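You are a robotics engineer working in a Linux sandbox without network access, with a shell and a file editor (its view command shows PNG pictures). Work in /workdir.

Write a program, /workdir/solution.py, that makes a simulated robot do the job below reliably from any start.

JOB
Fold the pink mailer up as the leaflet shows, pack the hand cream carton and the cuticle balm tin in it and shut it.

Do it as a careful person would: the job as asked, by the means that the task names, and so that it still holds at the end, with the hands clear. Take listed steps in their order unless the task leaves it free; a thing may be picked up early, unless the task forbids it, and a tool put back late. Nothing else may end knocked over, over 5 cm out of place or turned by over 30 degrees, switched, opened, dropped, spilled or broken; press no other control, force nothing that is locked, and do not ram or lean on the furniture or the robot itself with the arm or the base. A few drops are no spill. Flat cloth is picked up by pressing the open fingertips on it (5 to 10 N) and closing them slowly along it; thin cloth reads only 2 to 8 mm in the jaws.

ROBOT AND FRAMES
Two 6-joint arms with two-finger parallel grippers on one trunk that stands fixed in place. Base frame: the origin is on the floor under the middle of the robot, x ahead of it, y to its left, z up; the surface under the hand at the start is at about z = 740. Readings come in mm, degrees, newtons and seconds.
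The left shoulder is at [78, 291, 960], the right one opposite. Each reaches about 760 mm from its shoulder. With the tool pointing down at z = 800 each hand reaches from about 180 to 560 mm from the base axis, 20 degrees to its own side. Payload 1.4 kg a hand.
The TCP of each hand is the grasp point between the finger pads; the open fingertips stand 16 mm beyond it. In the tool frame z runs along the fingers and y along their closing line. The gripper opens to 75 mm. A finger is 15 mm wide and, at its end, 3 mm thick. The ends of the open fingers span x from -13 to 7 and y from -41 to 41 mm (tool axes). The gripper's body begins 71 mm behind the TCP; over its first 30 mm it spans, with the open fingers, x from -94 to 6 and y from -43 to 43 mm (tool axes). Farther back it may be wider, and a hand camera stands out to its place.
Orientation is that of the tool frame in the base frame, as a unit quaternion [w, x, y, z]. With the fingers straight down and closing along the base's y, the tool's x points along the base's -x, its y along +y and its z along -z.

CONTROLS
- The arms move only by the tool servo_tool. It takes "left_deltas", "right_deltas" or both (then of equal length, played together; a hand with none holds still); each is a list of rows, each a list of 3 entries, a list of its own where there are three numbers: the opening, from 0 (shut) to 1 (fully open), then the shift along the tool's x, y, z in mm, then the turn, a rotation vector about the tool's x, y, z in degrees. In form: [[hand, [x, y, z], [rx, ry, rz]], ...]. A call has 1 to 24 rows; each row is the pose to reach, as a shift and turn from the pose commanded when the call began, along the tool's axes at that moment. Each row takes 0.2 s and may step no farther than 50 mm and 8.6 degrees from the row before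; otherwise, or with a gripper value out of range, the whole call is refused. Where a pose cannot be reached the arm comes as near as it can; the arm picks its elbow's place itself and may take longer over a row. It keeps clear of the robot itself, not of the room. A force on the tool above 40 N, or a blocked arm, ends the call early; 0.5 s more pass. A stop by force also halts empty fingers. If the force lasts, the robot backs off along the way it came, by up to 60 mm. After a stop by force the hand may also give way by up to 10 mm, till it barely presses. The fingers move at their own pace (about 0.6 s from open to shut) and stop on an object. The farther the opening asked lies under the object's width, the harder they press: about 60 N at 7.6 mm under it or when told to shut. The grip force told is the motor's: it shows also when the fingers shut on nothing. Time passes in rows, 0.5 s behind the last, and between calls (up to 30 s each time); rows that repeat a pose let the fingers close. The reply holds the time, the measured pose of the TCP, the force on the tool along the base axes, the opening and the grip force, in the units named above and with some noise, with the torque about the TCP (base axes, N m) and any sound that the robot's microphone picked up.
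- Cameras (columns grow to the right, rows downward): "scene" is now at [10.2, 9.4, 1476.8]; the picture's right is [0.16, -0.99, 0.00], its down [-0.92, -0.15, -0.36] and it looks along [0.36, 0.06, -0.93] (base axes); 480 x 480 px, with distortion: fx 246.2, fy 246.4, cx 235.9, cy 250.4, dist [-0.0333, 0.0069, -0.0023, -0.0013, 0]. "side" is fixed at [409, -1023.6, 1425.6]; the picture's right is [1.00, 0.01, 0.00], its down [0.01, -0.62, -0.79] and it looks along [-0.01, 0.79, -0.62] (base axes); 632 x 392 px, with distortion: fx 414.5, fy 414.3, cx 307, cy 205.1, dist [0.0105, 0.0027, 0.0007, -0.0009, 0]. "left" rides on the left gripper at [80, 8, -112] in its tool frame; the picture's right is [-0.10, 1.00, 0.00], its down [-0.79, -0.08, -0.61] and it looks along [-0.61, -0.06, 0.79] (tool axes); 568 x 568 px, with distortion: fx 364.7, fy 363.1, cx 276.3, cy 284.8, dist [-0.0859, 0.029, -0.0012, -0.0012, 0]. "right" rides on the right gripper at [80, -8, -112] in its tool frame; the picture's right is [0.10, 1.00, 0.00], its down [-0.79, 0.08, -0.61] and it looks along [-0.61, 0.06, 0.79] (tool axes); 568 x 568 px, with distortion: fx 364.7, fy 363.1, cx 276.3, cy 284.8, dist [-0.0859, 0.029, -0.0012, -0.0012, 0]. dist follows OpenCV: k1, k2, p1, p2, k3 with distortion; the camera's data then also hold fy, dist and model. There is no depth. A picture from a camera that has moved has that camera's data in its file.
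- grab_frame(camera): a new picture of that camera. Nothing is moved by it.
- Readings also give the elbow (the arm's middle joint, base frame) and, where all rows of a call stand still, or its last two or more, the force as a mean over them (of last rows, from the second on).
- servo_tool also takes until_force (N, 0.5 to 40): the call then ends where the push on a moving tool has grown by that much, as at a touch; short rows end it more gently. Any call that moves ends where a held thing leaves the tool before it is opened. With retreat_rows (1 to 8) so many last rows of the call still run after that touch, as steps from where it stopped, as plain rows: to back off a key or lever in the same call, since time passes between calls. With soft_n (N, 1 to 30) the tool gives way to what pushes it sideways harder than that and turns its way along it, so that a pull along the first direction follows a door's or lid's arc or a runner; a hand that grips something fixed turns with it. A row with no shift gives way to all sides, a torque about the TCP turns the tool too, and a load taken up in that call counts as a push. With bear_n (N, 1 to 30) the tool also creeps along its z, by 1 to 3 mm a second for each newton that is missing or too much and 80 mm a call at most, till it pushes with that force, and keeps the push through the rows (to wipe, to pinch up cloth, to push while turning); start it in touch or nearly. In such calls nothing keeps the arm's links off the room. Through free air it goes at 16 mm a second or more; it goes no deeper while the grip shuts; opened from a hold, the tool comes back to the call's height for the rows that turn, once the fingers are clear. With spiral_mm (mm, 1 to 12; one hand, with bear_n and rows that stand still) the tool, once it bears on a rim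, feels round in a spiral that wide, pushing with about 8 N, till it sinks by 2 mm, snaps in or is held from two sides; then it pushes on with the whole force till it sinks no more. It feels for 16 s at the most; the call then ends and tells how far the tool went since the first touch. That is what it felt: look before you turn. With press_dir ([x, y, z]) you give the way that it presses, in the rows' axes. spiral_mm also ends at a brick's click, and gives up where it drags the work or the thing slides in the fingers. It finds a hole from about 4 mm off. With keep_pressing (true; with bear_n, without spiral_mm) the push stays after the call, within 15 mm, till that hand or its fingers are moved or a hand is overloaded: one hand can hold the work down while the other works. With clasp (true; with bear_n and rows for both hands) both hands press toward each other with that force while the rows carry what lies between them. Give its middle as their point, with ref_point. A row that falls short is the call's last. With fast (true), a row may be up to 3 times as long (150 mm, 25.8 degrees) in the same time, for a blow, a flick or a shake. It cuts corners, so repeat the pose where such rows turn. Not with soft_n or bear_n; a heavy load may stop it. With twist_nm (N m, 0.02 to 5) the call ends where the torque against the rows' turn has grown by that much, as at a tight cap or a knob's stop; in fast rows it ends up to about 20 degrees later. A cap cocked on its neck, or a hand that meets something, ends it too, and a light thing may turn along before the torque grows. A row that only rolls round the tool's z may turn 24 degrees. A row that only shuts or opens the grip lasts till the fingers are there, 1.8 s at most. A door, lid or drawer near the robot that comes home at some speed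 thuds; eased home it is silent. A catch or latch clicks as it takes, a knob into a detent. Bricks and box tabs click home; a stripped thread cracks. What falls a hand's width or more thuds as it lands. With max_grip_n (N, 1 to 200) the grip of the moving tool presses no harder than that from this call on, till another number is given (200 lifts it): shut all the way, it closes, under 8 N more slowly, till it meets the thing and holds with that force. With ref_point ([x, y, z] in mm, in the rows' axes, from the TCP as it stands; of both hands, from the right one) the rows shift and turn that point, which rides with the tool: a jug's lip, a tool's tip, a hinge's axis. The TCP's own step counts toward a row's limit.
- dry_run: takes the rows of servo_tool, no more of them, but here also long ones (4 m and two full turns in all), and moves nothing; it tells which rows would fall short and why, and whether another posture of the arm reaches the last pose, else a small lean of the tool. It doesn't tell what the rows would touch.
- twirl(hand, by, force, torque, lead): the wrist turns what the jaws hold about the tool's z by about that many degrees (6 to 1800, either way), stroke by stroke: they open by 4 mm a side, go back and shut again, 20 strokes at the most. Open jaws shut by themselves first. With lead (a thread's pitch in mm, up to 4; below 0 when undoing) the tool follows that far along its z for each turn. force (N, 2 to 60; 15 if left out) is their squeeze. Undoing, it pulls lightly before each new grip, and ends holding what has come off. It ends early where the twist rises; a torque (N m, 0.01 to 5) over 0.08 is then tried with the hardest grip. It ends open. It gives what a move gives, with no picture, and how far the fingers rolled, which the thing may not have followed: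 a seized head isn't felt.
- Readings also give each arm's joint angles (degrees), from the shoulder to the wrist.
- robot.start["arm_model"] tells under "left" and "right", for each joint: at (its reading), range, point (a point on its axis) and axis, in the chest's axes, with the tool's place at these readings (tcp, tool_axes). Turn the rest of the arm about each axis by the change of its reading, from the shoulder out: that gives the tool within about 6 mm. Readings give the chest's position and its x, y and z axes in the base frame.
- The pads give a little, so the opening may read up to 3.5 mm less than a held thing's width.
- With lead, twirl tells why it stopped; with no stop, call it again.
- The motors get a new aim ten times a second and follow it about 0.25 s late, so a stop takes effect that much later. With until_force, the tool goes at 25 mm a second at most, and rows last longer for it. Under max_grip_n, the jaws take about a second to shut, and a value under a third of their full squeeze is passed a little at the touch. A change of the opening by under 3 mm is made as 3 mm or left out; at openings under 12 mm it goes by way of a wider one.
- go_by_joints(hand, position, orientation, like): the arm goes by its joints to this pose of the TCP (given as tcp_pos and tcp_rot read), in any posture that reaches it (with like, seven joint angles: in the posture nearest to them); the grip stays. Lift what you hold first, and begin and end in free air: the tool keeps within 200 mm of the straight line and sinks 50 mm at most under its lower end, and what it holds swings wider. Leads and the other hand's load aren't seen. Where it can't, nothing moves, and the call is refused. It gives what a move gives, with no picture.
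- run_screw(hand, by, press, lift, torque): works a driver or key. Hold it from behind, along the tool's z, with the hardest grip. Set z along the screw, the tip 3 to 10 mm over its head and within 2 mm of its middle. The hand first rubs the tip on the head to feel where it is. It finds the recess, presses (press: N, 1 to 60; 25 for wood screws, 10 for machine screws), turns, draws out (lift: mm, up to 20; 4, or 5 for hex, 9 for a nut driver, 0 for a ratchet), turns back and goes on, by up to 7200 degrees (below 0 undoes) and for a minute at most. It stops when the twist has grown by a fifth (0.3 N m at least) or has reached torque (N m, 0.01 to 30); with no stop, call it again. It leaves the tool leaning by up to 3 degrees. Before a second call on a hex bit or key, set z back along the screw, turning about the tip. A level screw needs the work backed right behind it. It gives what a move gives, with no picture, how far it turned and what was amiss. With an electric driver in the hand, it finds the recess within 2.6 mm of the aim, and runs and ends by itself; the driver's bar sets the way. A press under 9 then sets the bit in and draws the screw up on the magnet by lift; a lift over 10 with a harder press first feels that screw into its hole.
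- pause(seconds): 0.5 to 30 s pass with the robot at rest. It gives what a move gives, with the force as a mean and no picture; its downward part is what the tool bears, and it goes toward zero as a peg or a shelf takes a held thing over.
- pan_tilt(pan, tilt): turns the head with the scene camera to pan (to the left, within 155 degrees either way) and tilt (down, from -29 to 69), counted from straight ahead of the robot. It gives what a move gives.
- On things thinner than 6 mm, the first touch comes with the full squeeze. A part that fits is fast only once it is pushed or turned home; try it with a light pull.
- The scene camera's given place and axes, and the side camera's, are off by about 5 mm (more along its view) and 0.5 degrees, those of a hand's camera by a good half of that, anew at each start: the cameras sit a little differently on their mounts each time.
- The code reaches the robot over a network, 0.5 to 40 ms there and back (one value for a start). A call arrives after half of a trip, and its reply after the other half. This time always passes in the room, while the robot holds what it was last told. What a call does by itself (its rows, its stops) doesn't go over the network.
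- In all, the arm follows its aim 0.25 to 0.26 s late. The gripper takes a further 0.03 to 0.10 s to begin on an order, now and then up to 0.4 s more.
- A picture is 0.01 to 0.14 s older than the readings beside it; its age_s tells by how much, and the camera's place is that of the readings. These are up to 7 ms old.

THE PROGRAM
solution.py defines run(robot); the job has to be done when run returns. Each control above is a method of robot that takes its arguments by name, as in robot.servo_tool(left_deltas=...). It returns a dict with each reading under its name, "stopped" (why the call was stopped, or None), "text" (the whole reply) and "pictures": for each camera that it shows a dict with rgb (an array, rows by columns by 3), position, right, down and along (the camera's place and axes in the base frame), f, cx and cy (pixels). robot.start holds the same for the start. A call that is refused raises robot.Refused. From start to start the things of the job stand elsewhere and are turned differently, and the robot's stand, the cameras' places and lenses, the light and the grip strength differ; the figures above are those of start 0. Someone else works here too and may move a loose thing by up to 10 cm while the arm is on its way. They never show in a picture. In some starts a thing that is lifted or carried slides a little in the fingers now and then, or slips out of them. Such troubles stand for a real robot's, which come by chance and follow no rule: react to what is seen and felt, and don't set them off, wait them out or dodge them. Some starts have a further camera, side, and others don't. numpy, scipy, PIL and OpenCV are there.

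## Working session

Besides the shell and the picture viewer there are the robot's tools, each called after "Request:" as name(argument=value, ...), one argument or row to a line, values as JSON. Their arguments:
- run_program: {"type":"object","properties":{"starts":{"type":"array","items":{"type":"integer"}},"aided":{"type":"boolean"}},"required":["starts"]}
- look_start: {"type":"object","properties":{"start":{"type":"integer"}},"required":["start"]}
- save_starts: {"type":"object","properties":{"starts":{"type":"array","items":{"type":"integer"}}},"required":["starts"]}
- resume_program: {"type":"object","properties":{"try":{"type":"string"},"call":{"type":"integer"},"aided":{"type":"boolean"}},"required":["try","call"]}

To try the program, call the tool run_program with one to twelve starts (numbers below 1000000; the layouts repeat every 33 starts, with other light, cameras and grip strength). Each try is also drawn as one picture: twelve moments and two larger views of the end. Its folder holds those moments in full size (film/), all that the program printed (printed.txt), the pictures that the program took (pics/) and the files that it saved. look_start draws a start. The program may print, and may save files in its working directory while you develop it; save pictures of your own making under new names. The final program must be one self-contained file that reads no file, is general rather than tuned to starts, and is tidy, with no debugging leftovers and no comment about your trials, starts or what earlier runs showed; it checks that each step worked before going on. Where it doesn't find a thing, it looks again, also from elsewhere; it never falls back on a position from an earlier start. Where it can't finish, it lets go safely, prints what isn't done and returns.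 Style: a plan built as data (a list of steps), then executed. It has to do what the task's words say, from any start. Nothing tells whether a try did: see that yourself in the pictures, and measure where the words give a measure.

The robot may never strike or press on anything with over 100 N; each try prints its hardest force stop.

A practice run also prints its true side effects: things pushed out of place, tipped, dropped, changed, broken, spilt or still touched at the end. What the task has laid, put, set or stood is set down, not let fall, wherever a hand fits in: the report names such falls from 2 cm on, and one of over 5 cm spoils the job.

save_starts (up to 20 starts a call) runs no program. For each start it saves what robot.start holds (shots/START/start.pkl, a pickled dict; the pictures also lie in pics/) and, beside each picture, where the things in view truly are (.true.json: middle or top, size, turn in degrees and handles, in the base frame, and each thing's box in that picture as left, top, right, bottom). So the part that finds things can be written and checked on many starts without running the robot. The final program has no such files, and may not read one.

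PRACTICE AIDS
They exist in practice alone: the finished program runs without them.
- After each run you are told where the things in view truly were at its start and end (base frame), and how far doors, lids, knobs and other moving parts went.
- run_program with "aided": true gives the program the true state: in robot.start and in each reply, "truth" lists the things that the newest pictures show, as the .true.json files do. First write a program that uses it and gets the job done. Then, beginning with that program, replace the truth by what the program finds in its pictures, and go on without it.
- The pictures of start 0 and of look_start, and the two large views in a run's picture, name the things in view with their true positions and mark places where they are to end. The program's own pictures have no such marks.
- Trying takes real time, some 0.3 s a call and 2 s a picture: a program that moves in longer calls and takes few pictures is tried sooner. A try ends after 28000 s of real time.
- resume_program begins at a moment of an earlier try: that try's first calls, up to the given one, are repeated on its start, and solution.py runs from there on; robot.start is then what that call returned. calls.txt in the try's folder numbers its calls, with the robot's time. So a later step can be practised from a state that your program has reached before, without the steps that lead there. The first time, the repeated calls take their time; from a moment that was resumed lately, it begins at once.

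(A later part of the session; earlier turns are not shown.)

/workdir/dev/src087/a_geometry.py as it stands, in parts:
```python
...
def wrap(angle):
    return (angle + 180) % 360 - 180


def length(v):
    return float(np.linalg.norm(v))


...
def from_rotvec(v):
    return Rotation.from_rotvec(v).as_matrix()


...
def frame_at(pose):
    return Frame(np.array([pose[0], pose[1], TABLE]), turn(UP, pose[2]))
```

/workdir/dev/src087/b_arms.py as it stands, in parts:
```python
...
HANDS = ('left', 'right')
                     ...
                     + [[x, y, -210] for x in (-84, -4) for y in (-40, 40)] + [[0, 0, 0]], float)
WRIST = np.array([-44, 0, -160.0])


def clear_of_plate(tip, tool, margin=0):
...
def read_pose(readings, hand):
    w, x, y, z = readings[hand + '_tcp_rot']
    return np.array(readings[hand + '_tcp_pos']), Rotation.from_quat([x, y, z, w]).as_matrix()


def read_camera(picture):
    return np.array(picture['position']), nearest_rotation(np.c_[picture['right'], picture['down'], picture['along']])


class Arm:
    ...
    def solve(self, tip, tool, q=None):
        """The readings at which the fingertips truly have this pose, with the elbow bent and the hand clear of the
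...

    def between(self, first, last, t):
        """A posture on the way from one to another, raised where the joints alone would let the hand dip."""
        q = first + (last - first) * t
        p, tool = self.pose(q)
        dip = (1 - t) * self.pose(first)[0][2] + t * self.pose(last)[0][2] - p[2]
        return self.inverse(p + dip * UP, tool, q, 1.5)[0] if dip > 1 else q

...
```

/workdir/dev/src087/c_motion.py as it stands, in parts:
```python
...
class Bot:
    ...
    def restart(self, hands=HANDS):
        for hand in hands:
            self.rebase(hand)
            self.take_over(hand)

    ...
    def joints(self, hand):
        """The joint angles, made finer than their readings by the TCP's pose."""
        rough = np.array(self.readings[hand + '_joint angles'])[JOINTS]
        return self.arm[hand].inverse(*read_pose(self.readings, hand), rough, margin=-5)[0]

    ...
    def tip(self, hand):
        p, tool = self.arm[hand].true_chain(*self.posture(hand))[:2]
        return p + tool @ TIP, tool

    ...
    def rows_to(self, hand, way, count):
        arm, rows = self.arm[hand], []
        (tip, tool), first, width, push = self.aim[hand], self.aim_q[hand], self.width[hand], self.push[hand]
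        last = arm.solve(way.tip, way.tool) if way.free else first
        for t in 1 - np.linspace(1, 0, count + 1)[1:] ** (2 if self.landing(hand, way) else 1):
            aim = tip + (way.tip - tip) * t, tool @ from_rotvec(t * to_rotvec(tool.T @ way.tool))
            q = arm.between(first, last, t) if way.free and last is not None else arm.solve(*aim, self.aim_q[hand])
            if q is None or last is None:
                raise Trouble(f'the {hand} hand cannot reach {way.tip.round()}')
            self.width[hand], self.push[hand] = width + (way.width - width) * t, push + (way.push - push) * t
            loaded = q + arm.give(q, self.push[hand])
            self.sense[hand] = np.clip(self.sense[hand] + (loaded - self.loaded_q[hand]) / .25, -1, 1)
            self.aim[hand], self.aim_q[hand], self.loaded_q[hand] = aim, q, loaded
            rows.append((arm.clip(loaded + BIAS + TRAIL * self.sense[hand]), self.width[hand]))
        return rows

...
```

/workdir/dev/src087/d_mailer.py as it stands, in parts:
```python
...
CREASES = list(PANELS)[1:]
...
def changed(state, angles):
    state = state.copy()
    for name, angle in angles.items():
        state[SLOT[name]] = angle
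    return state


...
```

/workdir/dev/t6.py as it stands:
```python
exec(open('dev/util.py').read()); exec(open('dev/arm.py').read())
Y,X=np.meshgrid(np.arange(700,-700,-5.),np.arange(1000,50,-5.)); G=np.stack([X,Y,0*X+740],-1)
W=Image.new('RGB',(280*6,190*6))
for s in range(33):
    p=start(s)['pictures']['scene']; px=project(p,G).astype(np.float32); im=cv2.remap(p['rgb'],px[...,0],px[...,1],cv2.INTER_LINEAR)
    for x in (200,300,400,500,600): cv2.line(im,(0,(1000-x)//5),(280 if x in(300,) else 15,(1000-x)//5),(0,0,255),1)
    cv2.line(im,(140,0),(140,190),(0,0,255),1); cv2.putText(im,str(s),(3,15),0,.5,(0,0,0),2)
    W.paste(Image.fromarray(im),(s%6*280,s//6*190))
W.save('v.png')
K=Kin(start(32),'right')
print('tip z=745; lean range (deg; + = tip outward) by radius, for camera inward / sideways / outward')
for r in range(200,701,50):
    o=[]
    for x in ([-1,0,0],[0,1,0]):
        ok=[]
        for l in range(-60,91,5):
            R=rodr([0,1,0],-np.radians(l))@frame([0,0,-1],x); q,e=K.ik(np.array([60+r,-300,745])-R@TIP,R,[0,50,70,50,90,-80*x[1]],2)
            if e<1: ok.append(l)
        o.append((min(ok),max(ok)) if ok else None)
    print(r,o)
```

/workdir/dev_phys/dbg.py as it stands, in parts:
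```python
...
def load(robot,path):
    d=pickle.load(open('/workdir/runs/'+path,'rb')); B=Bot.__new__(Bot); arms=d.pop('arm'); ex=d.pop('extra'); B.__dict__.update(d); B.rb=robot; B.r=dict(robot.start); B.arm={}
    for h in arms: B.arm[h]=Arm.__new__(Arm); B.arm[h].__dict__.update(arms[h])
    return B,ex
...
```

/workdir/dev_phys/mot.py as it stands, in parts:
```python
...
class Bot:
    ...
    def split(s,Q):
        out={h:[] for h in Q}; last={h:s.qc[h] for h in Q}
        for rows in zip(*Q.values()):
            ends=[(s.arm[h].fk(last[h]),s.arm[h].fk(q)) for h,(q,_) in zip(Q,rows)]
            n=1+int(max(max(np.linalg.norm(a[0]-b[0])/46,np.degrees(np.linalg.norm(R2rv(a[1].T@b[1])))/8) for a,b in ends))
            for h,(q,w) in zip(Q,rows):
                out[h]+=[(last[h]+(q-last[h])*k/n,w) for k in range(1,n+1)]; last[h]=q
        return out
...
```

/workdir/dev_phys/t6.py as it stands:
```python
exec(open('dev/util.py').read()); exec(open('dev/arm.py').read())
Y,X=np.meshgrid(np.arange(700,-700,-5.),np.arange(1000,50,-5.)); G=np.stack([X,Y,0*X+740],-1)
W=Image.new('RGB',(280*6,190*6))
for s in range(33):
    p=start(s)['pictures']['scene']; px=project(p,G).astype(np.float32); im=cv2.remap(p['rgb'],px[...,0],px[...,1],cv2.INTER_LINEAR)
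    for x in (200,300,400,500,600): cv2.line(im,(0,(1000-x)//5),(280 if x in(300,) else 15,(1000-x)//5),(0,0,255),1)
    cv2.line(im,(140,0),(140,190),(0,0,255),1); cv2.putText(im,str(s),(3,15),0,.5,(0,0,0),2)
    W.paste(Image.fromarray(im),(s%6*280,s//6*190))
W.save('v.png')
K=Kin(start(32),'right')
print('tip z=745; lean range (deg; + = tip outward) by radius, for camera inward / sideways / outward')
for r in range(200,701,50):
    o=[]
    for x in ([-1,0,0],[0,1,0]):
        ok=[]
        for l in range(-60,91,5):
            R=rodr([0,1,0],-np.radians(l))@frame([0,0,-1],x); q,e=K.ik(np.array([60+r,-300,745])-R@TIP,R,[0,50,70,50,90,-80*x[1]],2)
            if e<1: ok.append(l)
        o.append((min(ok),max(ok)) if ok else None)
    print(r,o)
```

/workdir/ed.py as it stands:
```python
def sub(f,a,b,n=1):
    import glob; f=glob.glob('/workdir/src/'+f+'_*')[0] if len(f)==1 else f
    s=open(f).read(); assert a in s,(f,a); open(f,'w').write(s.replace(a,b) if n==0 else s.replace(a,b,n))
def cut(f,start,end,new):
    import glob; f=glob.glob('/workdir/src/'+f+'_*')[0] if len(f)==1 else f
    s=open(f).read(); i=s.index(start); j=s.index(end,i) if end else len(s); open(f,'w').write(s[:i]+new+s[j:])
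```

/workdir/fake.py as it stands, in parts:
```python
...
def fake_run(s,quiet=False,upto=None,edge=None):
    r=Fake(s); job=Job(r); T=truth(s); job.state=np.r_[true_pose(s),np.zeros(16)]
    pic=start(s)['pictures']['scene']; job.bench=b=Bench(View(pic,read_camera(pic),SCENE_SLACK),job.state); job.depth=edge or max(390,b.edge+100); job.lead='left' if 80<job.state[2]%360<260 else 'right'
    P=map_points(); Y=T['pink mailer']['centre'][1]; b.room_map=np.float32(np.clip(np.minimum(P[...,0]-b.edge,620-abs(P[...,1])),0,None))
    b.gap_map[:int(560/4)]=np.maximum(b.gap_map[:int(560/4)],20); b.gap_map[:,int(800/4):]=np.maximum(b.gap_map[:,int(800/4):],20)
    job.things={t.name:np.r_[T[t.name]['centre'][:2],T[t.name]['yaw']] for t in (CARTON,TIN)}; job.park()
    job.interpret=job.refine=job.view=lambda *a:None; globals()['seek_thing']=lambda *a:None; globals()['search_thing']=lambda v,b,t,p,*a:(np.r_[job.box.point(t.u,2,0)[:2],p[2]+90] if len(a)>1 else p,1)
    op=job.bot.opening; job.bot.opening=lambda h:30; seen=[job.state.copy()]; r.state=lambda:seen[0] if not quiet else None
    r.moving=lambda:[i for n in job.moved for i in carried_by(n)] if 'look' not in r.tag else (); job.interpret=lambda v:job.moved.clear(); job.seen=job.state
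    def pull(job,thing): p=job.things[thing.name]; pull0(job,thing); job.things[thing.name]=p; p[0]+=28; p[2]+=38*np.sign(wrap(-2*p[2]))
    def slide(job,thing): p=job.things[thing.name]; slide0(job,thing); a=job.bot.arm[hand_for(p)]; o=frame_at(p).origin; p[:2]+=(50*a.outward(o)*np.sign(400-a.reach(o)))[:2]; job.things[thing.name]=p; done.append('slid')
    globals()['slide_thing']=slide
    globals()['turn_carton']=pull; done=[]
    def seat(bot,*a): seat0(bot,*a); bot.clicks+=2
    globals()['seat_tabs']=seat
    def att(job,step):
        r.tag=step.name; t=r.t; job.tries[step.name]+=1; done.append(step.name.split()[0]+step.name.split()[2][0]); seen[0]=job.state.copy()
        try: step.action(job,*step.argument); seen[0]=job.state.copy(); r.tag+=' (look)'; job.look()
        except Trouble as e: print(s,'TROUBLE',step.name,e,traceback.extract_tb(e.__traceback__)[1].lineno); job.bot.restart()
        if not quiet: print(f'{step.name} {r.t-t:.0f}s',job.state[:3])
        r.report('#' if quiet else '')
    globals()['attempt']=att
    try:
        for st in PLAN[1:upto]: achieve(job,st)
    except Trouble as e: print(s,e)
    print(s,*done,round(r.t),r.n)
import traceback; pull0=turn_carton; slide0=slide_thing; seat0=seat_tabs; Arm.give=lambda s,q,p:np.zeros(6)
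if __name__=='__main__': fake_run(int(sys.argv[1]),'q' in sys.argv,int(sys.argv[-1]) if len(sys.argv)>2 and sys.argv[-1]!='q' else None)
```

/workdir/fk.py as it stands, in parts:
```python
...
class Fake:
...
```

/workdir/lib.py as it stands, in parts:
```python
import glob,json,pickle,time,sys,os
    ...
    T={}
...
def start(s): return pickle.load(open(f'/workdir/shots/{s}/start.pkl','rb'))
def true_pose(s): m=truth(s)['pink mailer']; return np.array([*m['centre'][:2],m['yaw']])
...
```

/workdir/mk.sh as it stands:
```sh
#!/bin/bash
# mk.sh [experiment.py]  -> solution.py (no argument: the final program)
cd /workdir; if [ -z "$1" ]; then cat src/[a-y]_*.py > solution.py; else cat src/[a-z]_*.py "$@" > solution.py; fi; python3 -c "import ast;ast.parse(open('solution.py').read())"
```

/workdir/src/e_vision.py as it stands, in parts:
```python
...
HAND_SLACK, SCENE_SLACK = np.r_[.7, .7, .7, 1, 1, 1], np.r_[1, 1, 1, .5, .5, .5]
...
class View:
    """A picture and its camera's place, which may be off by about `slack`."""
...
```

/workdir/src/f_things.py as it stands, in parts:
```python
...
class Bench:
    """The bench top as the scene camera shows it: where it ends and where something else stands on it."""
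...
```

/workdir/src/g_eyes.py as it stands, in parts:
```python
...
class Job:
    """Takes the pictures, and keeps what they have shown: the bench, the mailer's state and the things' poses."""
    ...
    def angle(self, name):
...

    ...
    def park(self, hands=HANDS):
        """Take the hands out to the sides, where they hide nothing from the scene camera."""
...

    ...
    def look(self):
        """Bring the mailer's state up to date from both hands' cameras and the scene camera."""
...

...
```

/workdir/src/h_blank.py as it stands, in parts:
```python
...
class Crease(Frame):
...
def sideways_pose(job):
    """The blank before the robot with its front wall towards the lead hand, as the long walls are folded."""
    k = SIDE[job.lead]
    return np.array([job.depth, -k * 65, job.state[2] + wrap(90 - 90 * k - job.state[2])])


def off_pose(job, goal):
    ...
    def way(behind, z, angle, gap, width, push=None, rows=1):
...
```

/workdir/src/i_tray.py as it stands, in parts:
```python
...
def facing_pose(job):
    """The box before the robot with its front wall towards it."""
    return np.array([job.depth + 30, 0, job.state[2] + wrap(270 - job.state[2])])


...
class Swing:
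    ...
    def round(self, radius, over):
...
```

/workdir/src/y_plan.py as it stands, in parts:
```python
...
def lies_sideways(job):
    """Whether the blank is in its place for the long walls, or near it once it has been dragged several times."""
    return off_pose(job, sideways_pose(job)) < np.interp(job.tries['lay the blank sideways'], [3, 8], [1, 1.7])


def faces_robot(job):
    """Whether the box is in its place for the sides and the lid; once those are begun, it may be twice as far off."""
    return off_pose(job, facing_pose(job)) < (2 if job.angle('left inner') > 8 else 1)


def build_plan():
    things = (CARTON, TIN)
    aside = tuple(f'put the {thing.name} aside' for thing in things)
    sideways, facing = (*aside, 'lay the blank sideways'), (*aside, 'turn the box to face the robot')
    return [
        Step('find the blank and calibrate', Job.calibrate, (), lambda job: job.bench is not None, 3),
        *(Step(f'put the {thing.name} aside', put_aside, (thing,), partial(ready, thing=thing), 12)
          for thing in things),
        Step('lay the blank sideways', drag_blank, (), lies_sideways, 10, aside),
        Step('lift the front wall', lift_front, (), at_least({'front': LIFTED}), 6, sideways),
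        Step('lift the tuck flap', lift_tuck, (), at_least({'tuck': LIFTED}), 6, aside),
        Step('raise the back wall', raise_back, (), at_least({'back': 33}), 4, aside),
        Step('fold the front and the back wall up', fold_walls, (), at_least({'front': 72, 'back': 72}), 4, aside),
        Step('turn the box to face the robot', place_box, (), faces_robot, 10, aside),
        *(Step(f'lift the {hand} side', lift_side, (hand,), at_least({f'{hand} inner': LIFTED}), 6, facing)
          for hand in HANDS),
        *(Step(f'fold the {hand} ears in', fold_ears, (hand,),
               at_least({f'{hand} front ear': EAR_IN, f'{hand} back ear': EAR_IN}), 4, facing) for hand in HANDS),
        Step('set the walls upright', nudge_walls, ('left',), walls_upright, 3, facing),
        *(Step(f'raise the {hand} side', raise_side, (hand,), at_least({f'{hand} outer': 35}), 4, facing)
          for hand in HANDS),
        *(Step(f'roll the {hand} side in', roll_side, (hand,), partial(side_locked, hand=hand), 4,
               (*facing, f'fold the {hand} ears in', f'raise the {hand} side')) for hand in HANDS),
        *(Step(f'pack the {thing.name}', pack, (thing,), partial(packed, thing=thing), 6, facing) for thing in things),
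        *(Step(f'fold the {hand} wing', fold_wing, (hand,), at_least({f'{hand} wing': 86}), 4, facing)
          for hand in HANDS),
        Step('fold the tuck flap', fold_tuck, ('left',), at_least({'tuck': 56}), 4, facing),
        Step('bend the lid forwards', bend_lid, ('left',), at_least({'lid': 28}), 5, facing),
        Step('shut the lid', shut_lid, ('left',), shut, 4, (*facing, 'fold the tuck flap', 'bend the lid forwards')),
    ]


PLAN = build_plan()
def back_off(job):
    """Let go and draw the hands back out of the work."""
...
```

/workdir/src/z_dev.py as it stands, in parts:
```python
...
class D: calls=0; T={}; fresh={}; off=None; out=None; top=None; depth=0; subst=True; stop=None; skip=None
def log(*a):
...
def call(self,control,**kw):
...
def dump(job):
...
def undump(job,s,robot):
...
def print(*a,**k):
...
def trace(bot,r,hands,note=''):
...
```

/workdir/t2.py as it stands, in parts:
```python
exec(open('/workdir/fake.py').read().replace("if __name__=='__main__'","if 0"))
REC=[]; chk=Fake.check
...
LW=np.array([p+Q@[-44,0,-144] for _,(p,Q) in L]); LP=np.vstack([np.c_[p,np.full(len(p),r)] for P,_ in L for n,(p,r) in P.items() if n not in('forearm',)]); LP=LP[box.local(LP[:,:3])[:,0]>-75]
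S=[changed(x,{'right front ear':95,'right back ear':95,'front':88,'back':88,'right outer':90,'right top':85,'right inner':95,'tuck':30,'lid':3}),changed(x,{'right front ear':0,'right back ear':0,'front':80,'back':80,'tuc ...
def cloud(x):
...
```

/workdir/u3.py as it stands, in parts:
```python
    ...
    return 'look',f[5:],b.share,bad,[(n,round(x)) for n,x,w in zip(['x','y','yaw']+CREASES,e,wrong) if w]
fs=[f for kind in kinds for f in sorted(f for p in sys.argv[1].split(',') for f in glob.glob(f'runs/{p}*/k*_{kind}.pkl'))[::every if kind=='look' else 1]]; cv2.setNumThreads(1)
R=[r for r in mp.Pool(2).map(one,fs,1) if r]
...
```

```bash
cd /workdir && cat > u4.py <<'P'
__name__='m'; exec(open('/workdir/fake.py').read()); __name__='__main__'
import io,contextlib,multiprocessing as mp
names=[s.name for s in PLAN]
def steps(job,r,a,b):
    out=[]
    for st in PLAN[names.index(a):names.index(b)+1]:
        if st.name.startswith('pack'): continue
        for k in range(3):
            if st.done(job) and k: break
            r.tag=st.name; job.tries[st.name]+=1
            try: st.action(job,*st.argument); job.look()
            except Trouble as e: out.append(f'{st.name}: {e}'); job.bot.restart(); break
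    return out+[f'{k[0]} {k[2]} {d[0]:.0f}' for k,d in r.found.items() if k[1]=='##' and d[0]<(148 if 'wrists' in k else 5)]
def make(lead,depth):
    r=Fake(9); job=Job(r); job.park(); job.lead,job.depth=lead,depth; job.state=np.r_[400,0,180 if lead=='left' else 0,np.zeros(16)]; job.seen=job.state
    job.interpret=job.refine=job.view=lambda *a:None; job.bot.opening=lambda h:30; globals()['seat_tabs']=lambda bot,*a:(seat0(bot,*a),setattr(bot,'clicks',bot.clicks+2)); return r,job
def side(a):
    lead,depth,off=a; r,job=make(lead,depth); job.state[:3]=sideways_pose(job)+off
    return a,steps(job,r,'lift the front wall','turn the box to face the robot')
def face(a):
    depth,off=a; r,job=make('left',depth); job.state=changed(job.state,{'front':82,'back':82,'tuck':22}); job.state[:3]=facing_pose(job)+off
    return a,steps(job,r,'lift the left side','shut the lid')
def shift(a):
    depth,off=a; r,job=make('left',depth); job.state=changed(job.state,{n:90 for n in CREASES}|{'lid':40,'tuck':65}); job.state[:3]=facing_pose(job)+off; job.fixed={'left inner','right inner'}
    x=job.state.copy(); r.state=lambda:job.state if 0 else None
    return a,steps(job,r,'turn the box to face the robot','turn the box to face the robot')
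m=float(sys.argv[2]); C=[(a*22*m,b*35*m,c*7*m) for a,b,c in product((-1,1),repeat=3)]; C=[tuple(round(x) for x in c) for c in C]
jobs={'side':list(product(['left'],(390,440),C)),'face':list(product((390,440),C)),'shift':list(product((390,440),C))}[sys.argv[1]]
for a,o in mp.Pool(2).map(globals()[sys.argv[1]],jobs,1):
    if o: print(a,*[x.replace('the ','').replace('hand cannot reach','x')[:70] for x in o[:4]],sep=' | ')
P
time python3 u4.py side 1.7; python3 u4.py shift 5; cat dark.txt; python3 - <<'P'
exec(open('lib.py').read())
E=[]
for s in range(33):
    pic=start(s)['pictures']['scene']; E.append(Bench(View(pic,read_camera(pic),SCENE_SLACK),np.r_[true_pose(s),np.zeros(16)]).edge)
print(sorted(map(int,E)))
P
```

```text
('left', 390, (-37, -60, -12)) | raise back wall: right x [ 266. -284.  768.]
('left', 390, (-37, 60, -12)) | raise back wall: right x [ 266. -164.  768.] | fold front and back wall up: left x [388. 288. 810.]
('left', 390, (37, -60, -12)) | turn box to face robot: left x [485.  60. 815.]
('left', 390, (37, -60, 12)) | lift front wall: left x [377.  71. 765.] | fold front and back wall up: right x [ 478. -236.  800.]
('left', 390, (37, 60, -12)) | fold front and back wall up: left x [462. 288. 810.]
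('left', 440, (-37, -60, -12)) | raise back wall: right x [ 316. -284.  768.]
('left', 440, (-37, -60, 12)) | lift front wall: left x [353.  71. 765.]
('left', 440, (-37, 60, -12)) | raise back wall: right x [ 316. -164.  768.] | fold front and back wall up: left x [438. 288. 810.]
('left', 440, (37, -60, -12)) | fold front and back wall up: left x [512. 168. 810.]
('left', 440, (37, -60, 12)) | lift front wall: left x [427.  71. 765.] | fold front and back wall up: right x [ 528. -236.  800.]
('left', 440, (37, 60, -12)) | lift tuck flap: right x [ 406. -111.  763.] | raise back wall: right x [436.  54. 947.] | fold front and back wall up: left x [508. 270. 754.] | turn box to face robot: no hand can take front wall along
('left', 440, (37, 60, 12)) | lift tuck flap: right x [ 511. -133.  790.] | raise back wall: right x [469.  44. 947.] | fold front and back wall up: right x [487. 103. 770.] | turn box to face robot: right x [266. 114. 814.]
(390, (-110, -175, -35)) | turn box to face robot: right x [ 225. -296.  870.]
(390, (-110, -175, 35)) | turn box to face robot: left x [242. -78. 778.]
(390, (-110, 175, -35)) | turn box to face robot: right x [242.  78. 778.]
(390, (-110, 175, 35)) | turn box to face robot: left x [225. 296. 870.]
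(440, (-110, -175, -35)) | turn box to face robot: right x [ 275. -296.  870.]
(440, (-110, -175, 35)) | turn box to face robot: left x [292. -78. 778.]
(440, (-110, 175, -35)) | turn box to face robot: right x [292.  78. 778.]
(440, (-110, 175, 35)) | turn box to face robot: left x [275. 296. 870.]
look 46 pct [76.5 77.9 80.5 87.8 97.2] refused 0 wrong 0
refine 314 pct [48.1 68.1 73.  84.6 96.3] refused 0 wrong 0
thing 99 pct [ 0.  49.3 57.9 85.2 96. ] refused 3 wrong 1
    085_start41/k0073_thing 0.84  [11]
    085_start42/k0094_thing 0.49 LOW []
    085_start42/k0151_thing 0.00 LOW [387]
    085_start45/k0529_thing 0.48 LOW []
[188, 188, 188, 192, 192, 192, 192, 196, 196, 196, 196, 204, 204, 208, 208, 208, 212, 212, 216, 220, 224, 248, 248, 252, 252, 252, 256, 256, 256, 260, 292, 304, 308]
real	1m26.387s
user	1m22.942s
sys	0m0.120s
```

```bash
cd /workdir && sed -i "s/(390,440)/(390,408)/g" u4.py && python3 u4.py side 1; echo; time python3 u4.py face 2
```

```text
('left', 390, (-22, -35, -7)) | raise back wall: right x [ 307. -265.  768.]
('left', 390, (-22, 35, -7)) | raise back wall: right x [ 307. -195.  768.]
('left', 390, (22, 35, -7)) | fold front and back wall up: left x [432. 265. 810.]
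('left', 408, (-22, -35, -7)) | raise back wall r plate 0
('left', 408, (-22, 35, -7)) | raise back wall r plate 0
('left', 408, (22, 35, -7)) | fold front and back wall up: left x [450. 265. 810.]

(390, (-44, -70, -14)) | fold right ears in: right x [ 254. -223.  840.] | set walls upright: left x [519.  70. 790.] | raise right side: right x [ 302. -293.  794.] | roll right side in: right x [ 350. -325.  701.]
(390, (-44, -70, 14)) | fold left ears in: left x [254.  71. 755.] | set walls upright: left x [263. -31. 788.] | raise left side: left x [302. 153. 794.] | roll left side in: left x [350. 185. 746.]
(390, (-44, 70, -14)) | fold right ears in: right x [252. -70. 754.] | set walls upright: left x [451. 247. 810.] | raise right side: right x [ 302. -153.  794.] | roll right side in: right x [ 350. -185.  746.]
(390, (-44, 70, 14)) | fold left ears in: left x [256. 223. 845.] | set walls upright: left x [263. 109. 788.] | raise left side: left x [302. 293. 794.] | roll left side in: left x [350. 325. 701.]
(390, (44, -70, -14)) | set walls upright: left x [539. 107. 810.]
(390, (44, -70, 14)) | shut lid: left x [450. -94. 864.]
(390, (44, 70, -14)) | set walls upright: left x [539. 247. 810.]
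(408, (-44, -70, -14)) | fold right ears in: right x [ 272. -223.  840.] | set walls upright: left x [537.  70. 790.] | raise right side: right x [ 320. -293.  794.] | roll right side in: right x [ 368. -325.  701.]
(408, (-44, -70, 14)) | fold left ears in: left x [272.  71. 755.] | set walls upright: left x [281. -31. 788.] | raise left side: left x [320. 153. 794.] | roll left side in: left x [368. 185. 701.]
(408, (-44, 70, -14)) | fold right ears in: right x [270. -70. 754.] | set walls upright: left x [469. 247. 810.] | raise right side: right x [ 320. -153.  794.] | roll right side in: right x [ 368. -185.  701.]
(408, (-44, 70, 14)) | fold left ears in: left x [274. 223. 845.] | set walls upright: left x [281. 109. 788.] | raise left side: left x [320. 293. 794.] | roll left side in: left x [368. 325. 701.]
(408, (44, -70, -14)) | set walls upright: left x [557. 107. 810.] | fold tuck flap: left x [555. -78. 944.] | shut lid: left x [477. -89. 890.]
(408, (44, -70, 14)) | shut lid: left x [486. -90. 890.]
(408, (44, 70, -14)) | set walls upright: left x [557. 247. 810.]
real	1m55.106s
user	3m44.715s
sys	0m0.129s
```

```bash
cd /workdir && cat > u5.py <<'P'
src=open('u4.py').read().split("m=float")[0]; exec(src)
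rng=np.random.default_rng(int(sys.argv[3]) if len(sys.argv)>3 else 0); kind=sys.argv[1]
def side2(a):
    r,job=make('left',390); job.state[:3]=sideways_pose(job)+a
    return a,steps(job,r,'lift the front wall','fold the front and the back wall up')
def face2(a): return a,face((390,a))[1]
pts=[tuple(int(x) for x in p.round()) for p in rng.uniform(*{'side2':([-35,-60,-13],[70,60,16]),'face2':([-45,-70,-14],[65,70,14])}[kind],(int(sys.argv[2]),3))]
R=mp.Pool(2).map(globals()[kind],pts,1); pickle.dump(R,open(f'{kind}.pkl','wb'))
bad={}
for a,o in R:
    for x in o: bad.setdefault(re.sub(r'\[.*|the |hand cannot reach|-?\d+$','',x)[:45],[]).append(a)
print(sum(not o for a,o in R),'ok of',len(R))
for k,v in bad.items(): print(k,len(v),*sorted(v,key=lambda a:length(np.array(a)/[22,35,7]))[:7])
P
time python3 u5.py side2 160; time python3 u5.py face2 60
```

```text
108 ok of 160
fold front and back wall up: left   21 (18, 38, -7) (20, -9, -12) (9, 45, -10) (-15, 53, -8) (-10, 45, -11) (35, 26, -8) (27, 42, -9)
lift front wall: left   13 (7, -36, 14) (24, -59, 8) (25, -59, 9) (26, -37, 15) (30, -14, 16) (20, -49, 15) (58, -33, 5)
raise back wall: right   21 (-15, 21, -7) (-22, 27, -5) (-25, 9, -7) (-27, 6, -7) (-4, -9, -12) (-16, -13, -11) (7, -36, -10)
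fold front and back wall up: right   13 (26, -37, 15) (30, -14, 16) (20, -49, 15) (45, 2, 14) (57, -3, 13) (50, -1, 16) (61, -3, 12)
raise back wall r plate  2 (9, 10, -9) (-25, -59, -4)
Still running in the background as job /tmp/bash_jobs.1000/90927743e644 (pid 14836).
real	4m55.474s
user	9m39.320s
sys	0m0.475s
```

```bash
cd /workdir && tail -n +7 /tmp/bash_jobs.1000/90927743e644/stdout; python3 - <<'P'
exec(open('ed.py').read())
sub('b','''    def between(self''','''    def nearly(self, tip, tool, q=None):
        """As solve, but the tool leans a little if it has to; best about its closing line, so that both tips stay."""
        solutions = (self.solve(tip, tool @ from_rotvec(lean), q) for lean in SMALL_LEANS)
        return next((found for found in solutions if found is not None), None)

    def between(self''')
sub('b','''WRIST = np.array([-44, 0, -160.0])
''','''WRIST = np.array([-44, 0, -160.0])
SMALL_LEANS = np.radians(sorted(product((0, -4, 4), range(-12, 13, 2), [0]), key=lambda v: 3 * abs(v[0]) + abs(v[1])))
''')
sub('c',"last = arm.solve(way.tip, way.tool) if","last = arm.nearly(way.tip, way.tool) if")
sub('c',"else arm.solve(*aim, self.aim_q[hand])","else arm.nearly(*aim, self.aim_q[hand])")
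P
time timeout 560 python3 u5.py side2 160
```

```text
23 ok of 60
set walls upright: left   32 (17, -34, -7) (-31, 24, 4) (34, 4, -5) (-11, -32, 10) (-38, -17, -2) (-26, 51, 1) (-7, -10, 13)
fold left ears in: left   6 (-31, 24, 4) (-41, 32, 3) (-33, 18, 12) (-36, 47, 8) (-29, 66, 11) (-43, 44, 12)
raise left side: left   4 (-33, 18, 12) (-36, 47, 8) (-29, 66, 11) (-43, 44, 12)
roll left side in: left   3 (-33, 18, 12) (-29, 66, 11) (-43, 44, 12)
fold right ears in finger/rail  6 (-31, 24, 4) (-41, 32, 3) (-33, 18, 12) (-36, 47, 8) (-29, 66, 11) (-43, 44, 12)
fold right ears in wrists  6 (-31, 24, 4) (-41, 32, 3) (-33, 18, 12) (-36, 47, 8) (-29, 66, 11) (-43, 44, 12)
fold right ears in finger/finger  6 (-31, 24, 4) (-41, 32, 3) (-33, 18, 12) (-36, 47, 8) (-29, 66, 11) (-43, 44, 12)
fold right ears in finger/bar  6 (-31, 24, 4) (-41, 32, 3) (-33, 18, 12) (-36, 47, 8) (-29, 66, 11) (-43, 44, 12)
fold right ears in bar/rail  6 (-31, 24, 4) (-41, 32, 3) (-33, 18, 12) (-36, 47, 8) (-29, 66, 11) (-43, 44, 12)
fold right ears in rail/rail  6 (-31, 24, 4) (-41, 32, 3) (-33, 18, 12) (-36, 47, 8) (-29, 66, 11) (-43, 44, 12)
fold right ears in bar/bar  6 (-31, 24, 4) (-41, 32, 3) (-33, 18, 12) (-36, 47, 8) (-29, 66, 11) (-43, 44, 12)
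fold right ears in bar/finger  4 (-31, 24, 4) (-41, 32, 3) (-33, 18, 12) (-43, 44, 12)
raise right side finger/rail  4 (-33, 18, 12) (-36, 47, 8) (-29, 66, 11) (-43, 44, 12)
raise right side wrists  4 (-33, 18, 12) (-36, 47, 8) (-29, 66, 11) (-43, 44, 12)
raise right side finger/finger  4 (-33, 18, 12) (-36, 47, 8) (-29, 66, 11) (-43, 44, 12)
raise right side finger/bar  4 (-33, 18, 12) (-36, 47, 8) (-29, 66, 11) (-43, 44, 12)
raise right side bar/rail  4 (-33, 18, 12) (-36, 47, 8) (-29, 66, 11) (-43, 44, 12)
raise right side rail/rail  4 (-33, 18, 12) (-36, 47, 8) (-29, 66, 11) (-43, 44, 12)
raise right side bar/bar  4 (-33, 18, 12) (-36, 47, 8) (-29, 66, 11) (-43, 44, 12)
raise right side bar/finger  2 (-33, 18, 12) (-43, 44, 12)
roll right side in finger/rail  3 (-33, 18, 12) (-29, 66, 11) (-43, 44, 12)
roll right side in wrists  3 (-33, 18, 12) (-29, 66, 11) (-43, 44, 12)
roll right side in finger/finger  3 (-33, 18, 12) (-29, 66, 11) (-43, 44, 12)
roll right side in finger/bar  3 (-33, 18, 12) (-29, 66, 11) (-43, 44, 12)
roll right side in bar/rail  3 (-33, 18, 12) (-29, 66, 11) (-43, 44, 12)
roll right side in rail/rail  3 (-33, 18, 12) (-29, 66, 11) (-43, 44, 12)
roll right side in bar/bar  3 (-33, 18, 12) (-29, 66, 11) (-43, 44, 12)
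roll right side in bar/finger  2 (-33, 18, 12) (-43, 44, 12)
shut lid: left   3 (49, -65, 6) (58, -54, 6) (59, -52, 10)
fold right ears in: right   7 (-38, -17, -2) (-12, -11, -13) (0, -42, -11) (-19, 53, -12) (-44, -19, -12) (-38, 48, -12) (-42, 31, -14)
raise right side: right   5 (-12, -11, -13) (-19, 53, -12) (-44, -19, -12) (-38, 48, -12) (-42, 31, -14)
roll right side in: right   5 (-12, -11, -13) (-19, 53, -12) (-44, -19, -12) (-38, 48, -12) (-42, 31, -14)
set walls upright rail/finger  7 (-38, -17, -2) (-12, -11, -13) (0, -42, -11) (-19, 53, -12) (-44, -19, -12) (-38, 48, -12) (-42, 31, -14)
set walls upright wrists  7 (-38, -17, -2) (-12, -11, -13) (0, -42, -11) (-19, 53, -12) (-44, -19, -12) (-38, 48, -12) (-42, 31, -14)
set walls upright finger/finger  7 (-38, -17, -2) (-12, -11, -13) (0, -42, -11) (-19, 53, -12) (-44, -19, -12) (-38, 48, -12) (-42, 31, -14)
set walls upright bar/finger  7 (-38, -17, -2) (-12, -11, -13) (0, -42, -11) (-19, 53, -12) (-44, -19, -12) (-38, 48, -12) (-42, 31, -14)
set walls upright rail/bar  7 (-38, -17, -2) (-12, -11, -13) (0, -42, -11) (-19, 53, -12) (-44, -19, -12) (-38, 48, -12) (-42, 31, -14)
set walls upright rail/rail  7 (-38, -17, -2) (-12, -11, -13) (0, -42, -11) (-19, 53, -12) (-44, -19, -12) (-38, 48, -12) (-42, 31, -14)
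set walls upright bar/bar  7 (-38, -17, -2) (-12, -11, -13) (0, -42, -11) (-19, 53, -12) (-44, -19, -12) (-38, 48, -12) (-42, 31, -14)
set walls upright finger/bar  7 (-38, -17, -2) (-12, -11, -13) (0, -42, -11) (-19, 53, -12) (-44, -19, -12) (-38, 48, -12) (-42, 31, -14)
raise left side wrists  6 (-38, -17, -2) (-12, -11, -13) (0, -42, -11) (-19, 53, -12) (-38, 48, -12) (-42, 31, -14)
raise left side finger/finger  6 (-38, -17, -2) (-12, -11, -13) (0, -42, -11) (-19, 53, -12) (-38, 48, -12) (-42, 31, -14)
raise left side bar/finger  6 (-38, -17, -2) (-12, -11, -13) (0, -42, -11) (-19, 53, -12) (-38, 48, -12) (-42, 31, -14)
raise left side rail/finger  6 (-38, -17, -2) (-12, -11, -13) (0, -42, -11) (-19, 53, -12) (-38, 48, -12) (-42, 31, -14)
raise left side rail/bar  6 (-38, -17, -2) (-12, -11, -13) (0, -42, -11) (-19, 53, -12) (-38, 48, -12) (-42, 31, -14)
raise left side rail/rail  6 (-38, -17, -2) (-12, -11, -13) (0, -42, -11) (-19, 53, -12) (-38, 48, -12) (-42, 31, -14)
raise left side bar/bar  6 (-38, -17, -2) (-12, -11, -13) (0, -42, -11) (-19, 53, -12) (-38, 48, -12) (-42, 31, -14)
raise left side finger/bar  6 (-38, -17, -2) (-12, -11, -13) (0, -42, -11) (-19, 53, -12) (-38, 48, -12) (-42, 31, -14)
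roll left side in rail/finger  5 (-12, -11, -13) (-19, 53, -12) (-44, -19, -12) (-38, 48, -12) (-42, 31, -14)
roll left side in wrists  5 (-12, -11, -13) (-19, 53, -12) (-44, -19, -12) (-38, 48, -12) (-42, 31, -14)
roll left side in finger/finger  5 (-12, -11, -13) (-19, 53, -12) (-44, -19, -12) (-38, 48, -12) (-42, 31, -14)
roll left side in bar/finger  5 (-12, -11, -13) (-19, 53, -12) (-44, -19, -12) (-38, 48, -12) (-42, 31, -14)
roll left side in rail/bar  5 (-12, -11, -13) (-19, 53, -12) (-44, -19, -12) (-38, 48, -12) (-42, 31, -14)
roll left side in rail/rail  5 (-12, -11, -13) (-19, 53, -12) (-44, -19, -12) (-38, 48, -12) (-42, 31, -14)
roll left side in bar/bar  5 (-12, -11, -13) (-19, 53, -12) (-44, -19, -12) (-38, 48, -12) (-42, 31, -14)
roll left side in finger/bar  5 (-12, -11, -13) (-19, 53, -12) (-44, -19, -12) (-38, 48, -12) (-42, 31, -14)
set walls upright l plate  2 (-23, 62, -4) (-44, -19, -12)
143 ok of 160
raise back wall: right   8 (-4, -9, -12) (-16, -13, -11) (-10, 45, -11) (-23, -11, -13) (-34, -16, -11) (-8, -51, -12) (-28, 41, -11)
raise back wall r plate  9 (-15, 21, -7) (9, 10, -9) (-22, 27, -5) (20, -9, -12) (9, 45, -10) (-15, 53, -8) (-25, -59, -4)
real	5m21.942s
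user	10m31.368s
sys	0m0.446s
```

```bash
cd /workdir && python3 - <<'P'
exec(open('ed.py').read())
sub('h',"wrap(90 - 90 * k - job.state[2])","wrap(90 - 92 * k - job.state[2])")
sub('y',"[3, 8], [1, 1.7])","[3, 8], [1, 1.6])")
sub('u4.py',"job.bot.restart(); break","back_off(job); job.look(); break")
sub('u5.py',"for x in o: bad","for x in [x for x in o if '/' not in x]: bad")
P
time timeout 570 python3 u5.py face2 56
```

```text
36 ok of 56
fold left ears in: left   4 (-33, 18, 12) (-36, 47, 8) (-29, 66, 11) (-43, 44, 12)
set walls upright: left   10 (-26, 51, 1) (-36, 47, 8) (0, 57, -13) (43, 59, -7) (-29, 66, 11) (-43, 44, 12) (43, -38, -13)
raise left side: left   1 (-43, 44, 12)
raise left side l plate  4 (-33, 18, 12) (-36, 47, 8) (-29, 66, 11) (-43, 44, 12)
fold right ears in r plate  3 (-38, -17, -2) (-12, -11, -13) (-19, 53, -12)
raise right side r plate  4 (-12, -11, -13) (-19, 53, -12) (-44, -19, -12) (-38, 48, -12)
fold left ears in l plate  2 (-31, 24, 4) (-41, 32, 3)
set walls upright l plate  3 (-41, 32, 3) (-23, 62, -4) (-44, -19, -12)
fold right ears in: right   3 (-44, -19, -12) (-38, 48, -12) (-42, 31, -14)
raise right side: right   3 (-44, -19, -12) (-38, 48, -12) (-42, 31, -14)
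real	6m58.574s
user	13m46.082s
sys	0m0.224s
```

```bash
cd /workdir && python3 - <<'P'
exec(open('ed.py').read())
sub('i',"job.depth + 30, 0","job.depth + 36, 0")
cut('y','def faces_robot','def build_plan','''def faces_robot(job):
    """Whether the box is in its place for the sides and the lid; once those are begun, it may be farther off."""
    return off_pose(job, facing_pose(job)) < (1.5 if job.angle('left inner') > 8 else 1)


''')
P
cat > e3.py <<'P'
D.subst=False
def run(robot):
    job=Job.__new__(Job); undump(job,pickle.load(gzip.open(glob.glob('/workdir/runs/088_start51/s0124*')[0])),robot); bot=job.bot; bot.readings.update(robot.start); D.job=job; job.state[2]=270
    for h in HANDS: bot.sent[h],bot.sent_q[h]=read_pose(bot.readings,h),bot.joints(h)
    D.cams=('scene','left','right'); trace(bot,None,HANDS)
    for h in HANDS: log(h,D.tx[:3],(bot.tip(h)[1].T@frame_at(D.tx).axes).round(2).tolist(),bot.readings[h+'_wrist_force'])
    try: bot.call('grab_frame',camera='side')
    except Exception: pass
P
./mk.sh e3.py
```

```text
(no output)
```

Request:
resume_program(
  try="runs/087_start51",
  call=679,
  aided=true,
)

```text
start 51: the program ran to its end; ended at 1228 s after 4 calls; force stops 0; side effects: ac box flap is still touched; ac box right roll is still touched; picture: runs/092_start51/film.png
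truly, at the start (base frame, mm): pink mailer middle [431.0, 67.0, 741.0], turned -81.0 degrees; hand cream carton middle [528.0, 360.0, 750.0], turned -150.0 degrees; pink mailer inside top [435.0, 68.0, 743.0], turned -81.0 degrees; cuticle balm tin middle [314.0, -233.0, 749.0], turned -30.0 degrees; pink mailer right front ear middle [364.0, -60.0, 741.0], turned to -0.0 degrees (shut 90.0, open 0.0); pink mailer front wall middle [345.0, 53.0, 741.0], turned to 0.0 degrees (shut 90.0, open 0.0); pink mailer right outer wall middle [451.0, -56.0, 741.0], turned to -0.0 degrees (shut 90.0, open 0.0); pink mailer right wall top middle [456.0, -91.0, 741.0], turned to 0.0 degrees (shut 90.0, open 0.0); pink mailer right inner wall middle [462.0, -125.0, 741.0], turned to 0.0 degrees (shut 90.0, open 0.0); pink mailer left front ear middle [328.0, 167.0, 741.0], turned to -0.0 degrees (shut 90.0, open 0.0); pink mailer right back ear middle [535.0, -33.0, 741.0], turned to 0.0 degrees (shut 90.0, open 0.0); pink mailer left inner wall middle [401.0, 259.0, 741.0], turned to 0.0 degrees (shut 90.0, open 0.0); pink mailer back wall middle [518.0, 81.0, 741.0], turned to -0.0 degrees (shut 90.0, open 0.0); pink mailer left outer wall middle [412.0, 190.0, 741.0], turned to -0.0 degrees (shut 90.0, open 0.0); pink mailer left wall top middle [406.0, 225.0, 741.0], turned to 0.0 degrees (shut 90.0, open 0.0)
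truly, at the end (base frame, mm): pink mailer middle [429.0, -8.0, 741.0], turned -89.0 degrees; hand cream carton middle [426.0, 26.0, 753.0], turned -180.0 degrees; pink mailer inside top [433.0, -8.0, 743.0], turned -89.0 degrees; cuticle balm tin middle [424.0, -35.0, 752.0], turned -88.0 degrees; pink mailer right wall top middle [430.0, -97.0, 804.0], turned to 90.7 degrees (shut 90.0, open 0.0); pink mailer right lid wing middle [430.0, -87.0, 827.0], turned to 95.1 degrees (shut 90.0, open 0.0); pink mailer tuck flap middle [380.0, -8.0, 874.0], turned to 61.4 degrees (shut 90.0, open 0.0); pink mailer right outer wall middle [430.0, -101.0, 773.0], turned to 90.4 degrees (shut 90.0, open 0.0); pink mailer right inner wall middle [430.0, -94.0, 773.0], turned to 88.7 degrees (shut 90.0, open 0.0); pink mailer right front ear middle [398.0, -98.0, 772.0], turned to 90.0 degrees (shut 90.0, open 0.0); pink mailer lid middle [445.0, -7.0, 843.0], turned to 44.0 degrees (shut 90.0, open 0.0); pink mailer left lid wing middle [428.0, 72.0, 827.0], turned to 95.2 degrees (shut 90.0, open 0.0); pink mailer back wall middle [485.0, -7.0, 773.0], turned to 90.9 degrees (shut 90.0, open 0.0); pink mailer front wall middle [372.0, -8.0, 773.0], turned to 89.6 degrees (shut 90.0, open 0.0); pink mailer left wall top middle [428.0, 83.0, 804.0], turned to 93.0 degrees (shut 90.0, open 0.0); pink mailer left inner wall middle [428.0, 79.0, 773.0], turned to 86.4 degrees (shut 90.0, open 0.0)
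truly, parts that move: pink mailer right front ear turns from 90 (shut) to 0 (open) degrees: -0 at the start, -5.7 to 147.2 on the way, 90 at the end; pink mailer front wall turns from 90 (shut) to 0 (open) degrees: 0 at the start, 0 to 138.8 on the way, 89.6 at the end; pink mailer right outer wall turns from 90 (shut) to 0 (open) degrees: -0 at the start, -0.2 to 90.5 on the way, 90.4 at the end; pink mailer right wall top turns from 90 (shut) to 0 (open) degrees: 0 at the start, -3.2 to 91.8 on the way, 90.7 at the end; pink mailer right inner wall turns from 90 (shut) to 0 (open) degrees: 0 at the start, -0.1 to 137.3 on the way, 88.7 at the end; pink mailer left front ear turns from 90 (shut) to 0 (open) degrees: -0 at the start, -5.7 to 143.8 on the way, 89.5 at the end; pink mailer right back ear turns from 90 (shut) to 0 (open) degrees: 0 at the start, -11.7 to 142.8 on the way, 90 at the end; pink mailer left inner wall turns from 90 (shut) to 0 (open) degrees: 0 at the start, -0.1 to 131 on the way, 86.4 at the end
```

```bash
cd /workdir; d=$(ls -d runs/089*); cat $d/log.txt; ls $d/pics
```

```text
ls: cannot access 'runs/089*': No such file or directory
cat: /log.txt: No such file or directory
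ls: cannot access '/pics': No such file or directory
```

```bash
cd /workdir && d=runs/092_start51; cat $d/log.txt; ls $d/pics; python3 - <<'P'
import cv2,numpy as np,glob
fs=sorted(glob.glob('/workdir/runs/092_start51/pics/*.png'))[-4:]
ims=[]
for f in fs:
    im=cv2.imread(f)
    if 'scene' in f: im=im[130:290,150:310]
    if 'side' in f: im=im[110:270,235:395]
    ims.append(cv2.resize(im,(480,480),interpolation=cv2.INTER_CUBIC))
while len(ims)<4: ims.append(ims[0]*0)
cv2.imwrite('/workdir/v.png',np.vstack([np.hstack(ims[:2]),np.hstack(ims[2:])]))
P
```

```text
127    >  [426.3  -2.4 271.8] front=90 back=91 lid=44 tuck=61 LW=95 LT=93 RFE=90 RBE=90 RW=95 RO=90 RT=91 RI=89 | l[ 19 -28 141] d[ 0  0 -0] w59 r[94 12 61] d[ 0  0 -0] w10
127 left [426.3  -2.4 271.8] [[-0.91, 0.06, -0.42], [0.0, 0.99, 0.13], [0.42, 0.12, -0.9]] [-1.4, 1.2, -1.7]
127 right [426.3  -2.4 271.8] [[-0.13, -0.97, -0.21], [-0.86, 0.01, 0.51], [-0.49, 0.24, -0.84]] [2.7, -0.7, 19.6]
738_scene.json
738_scene.png
739_left.json
739_left.png
740_right.json
740_right.png
741_side.json
741_side.png
```

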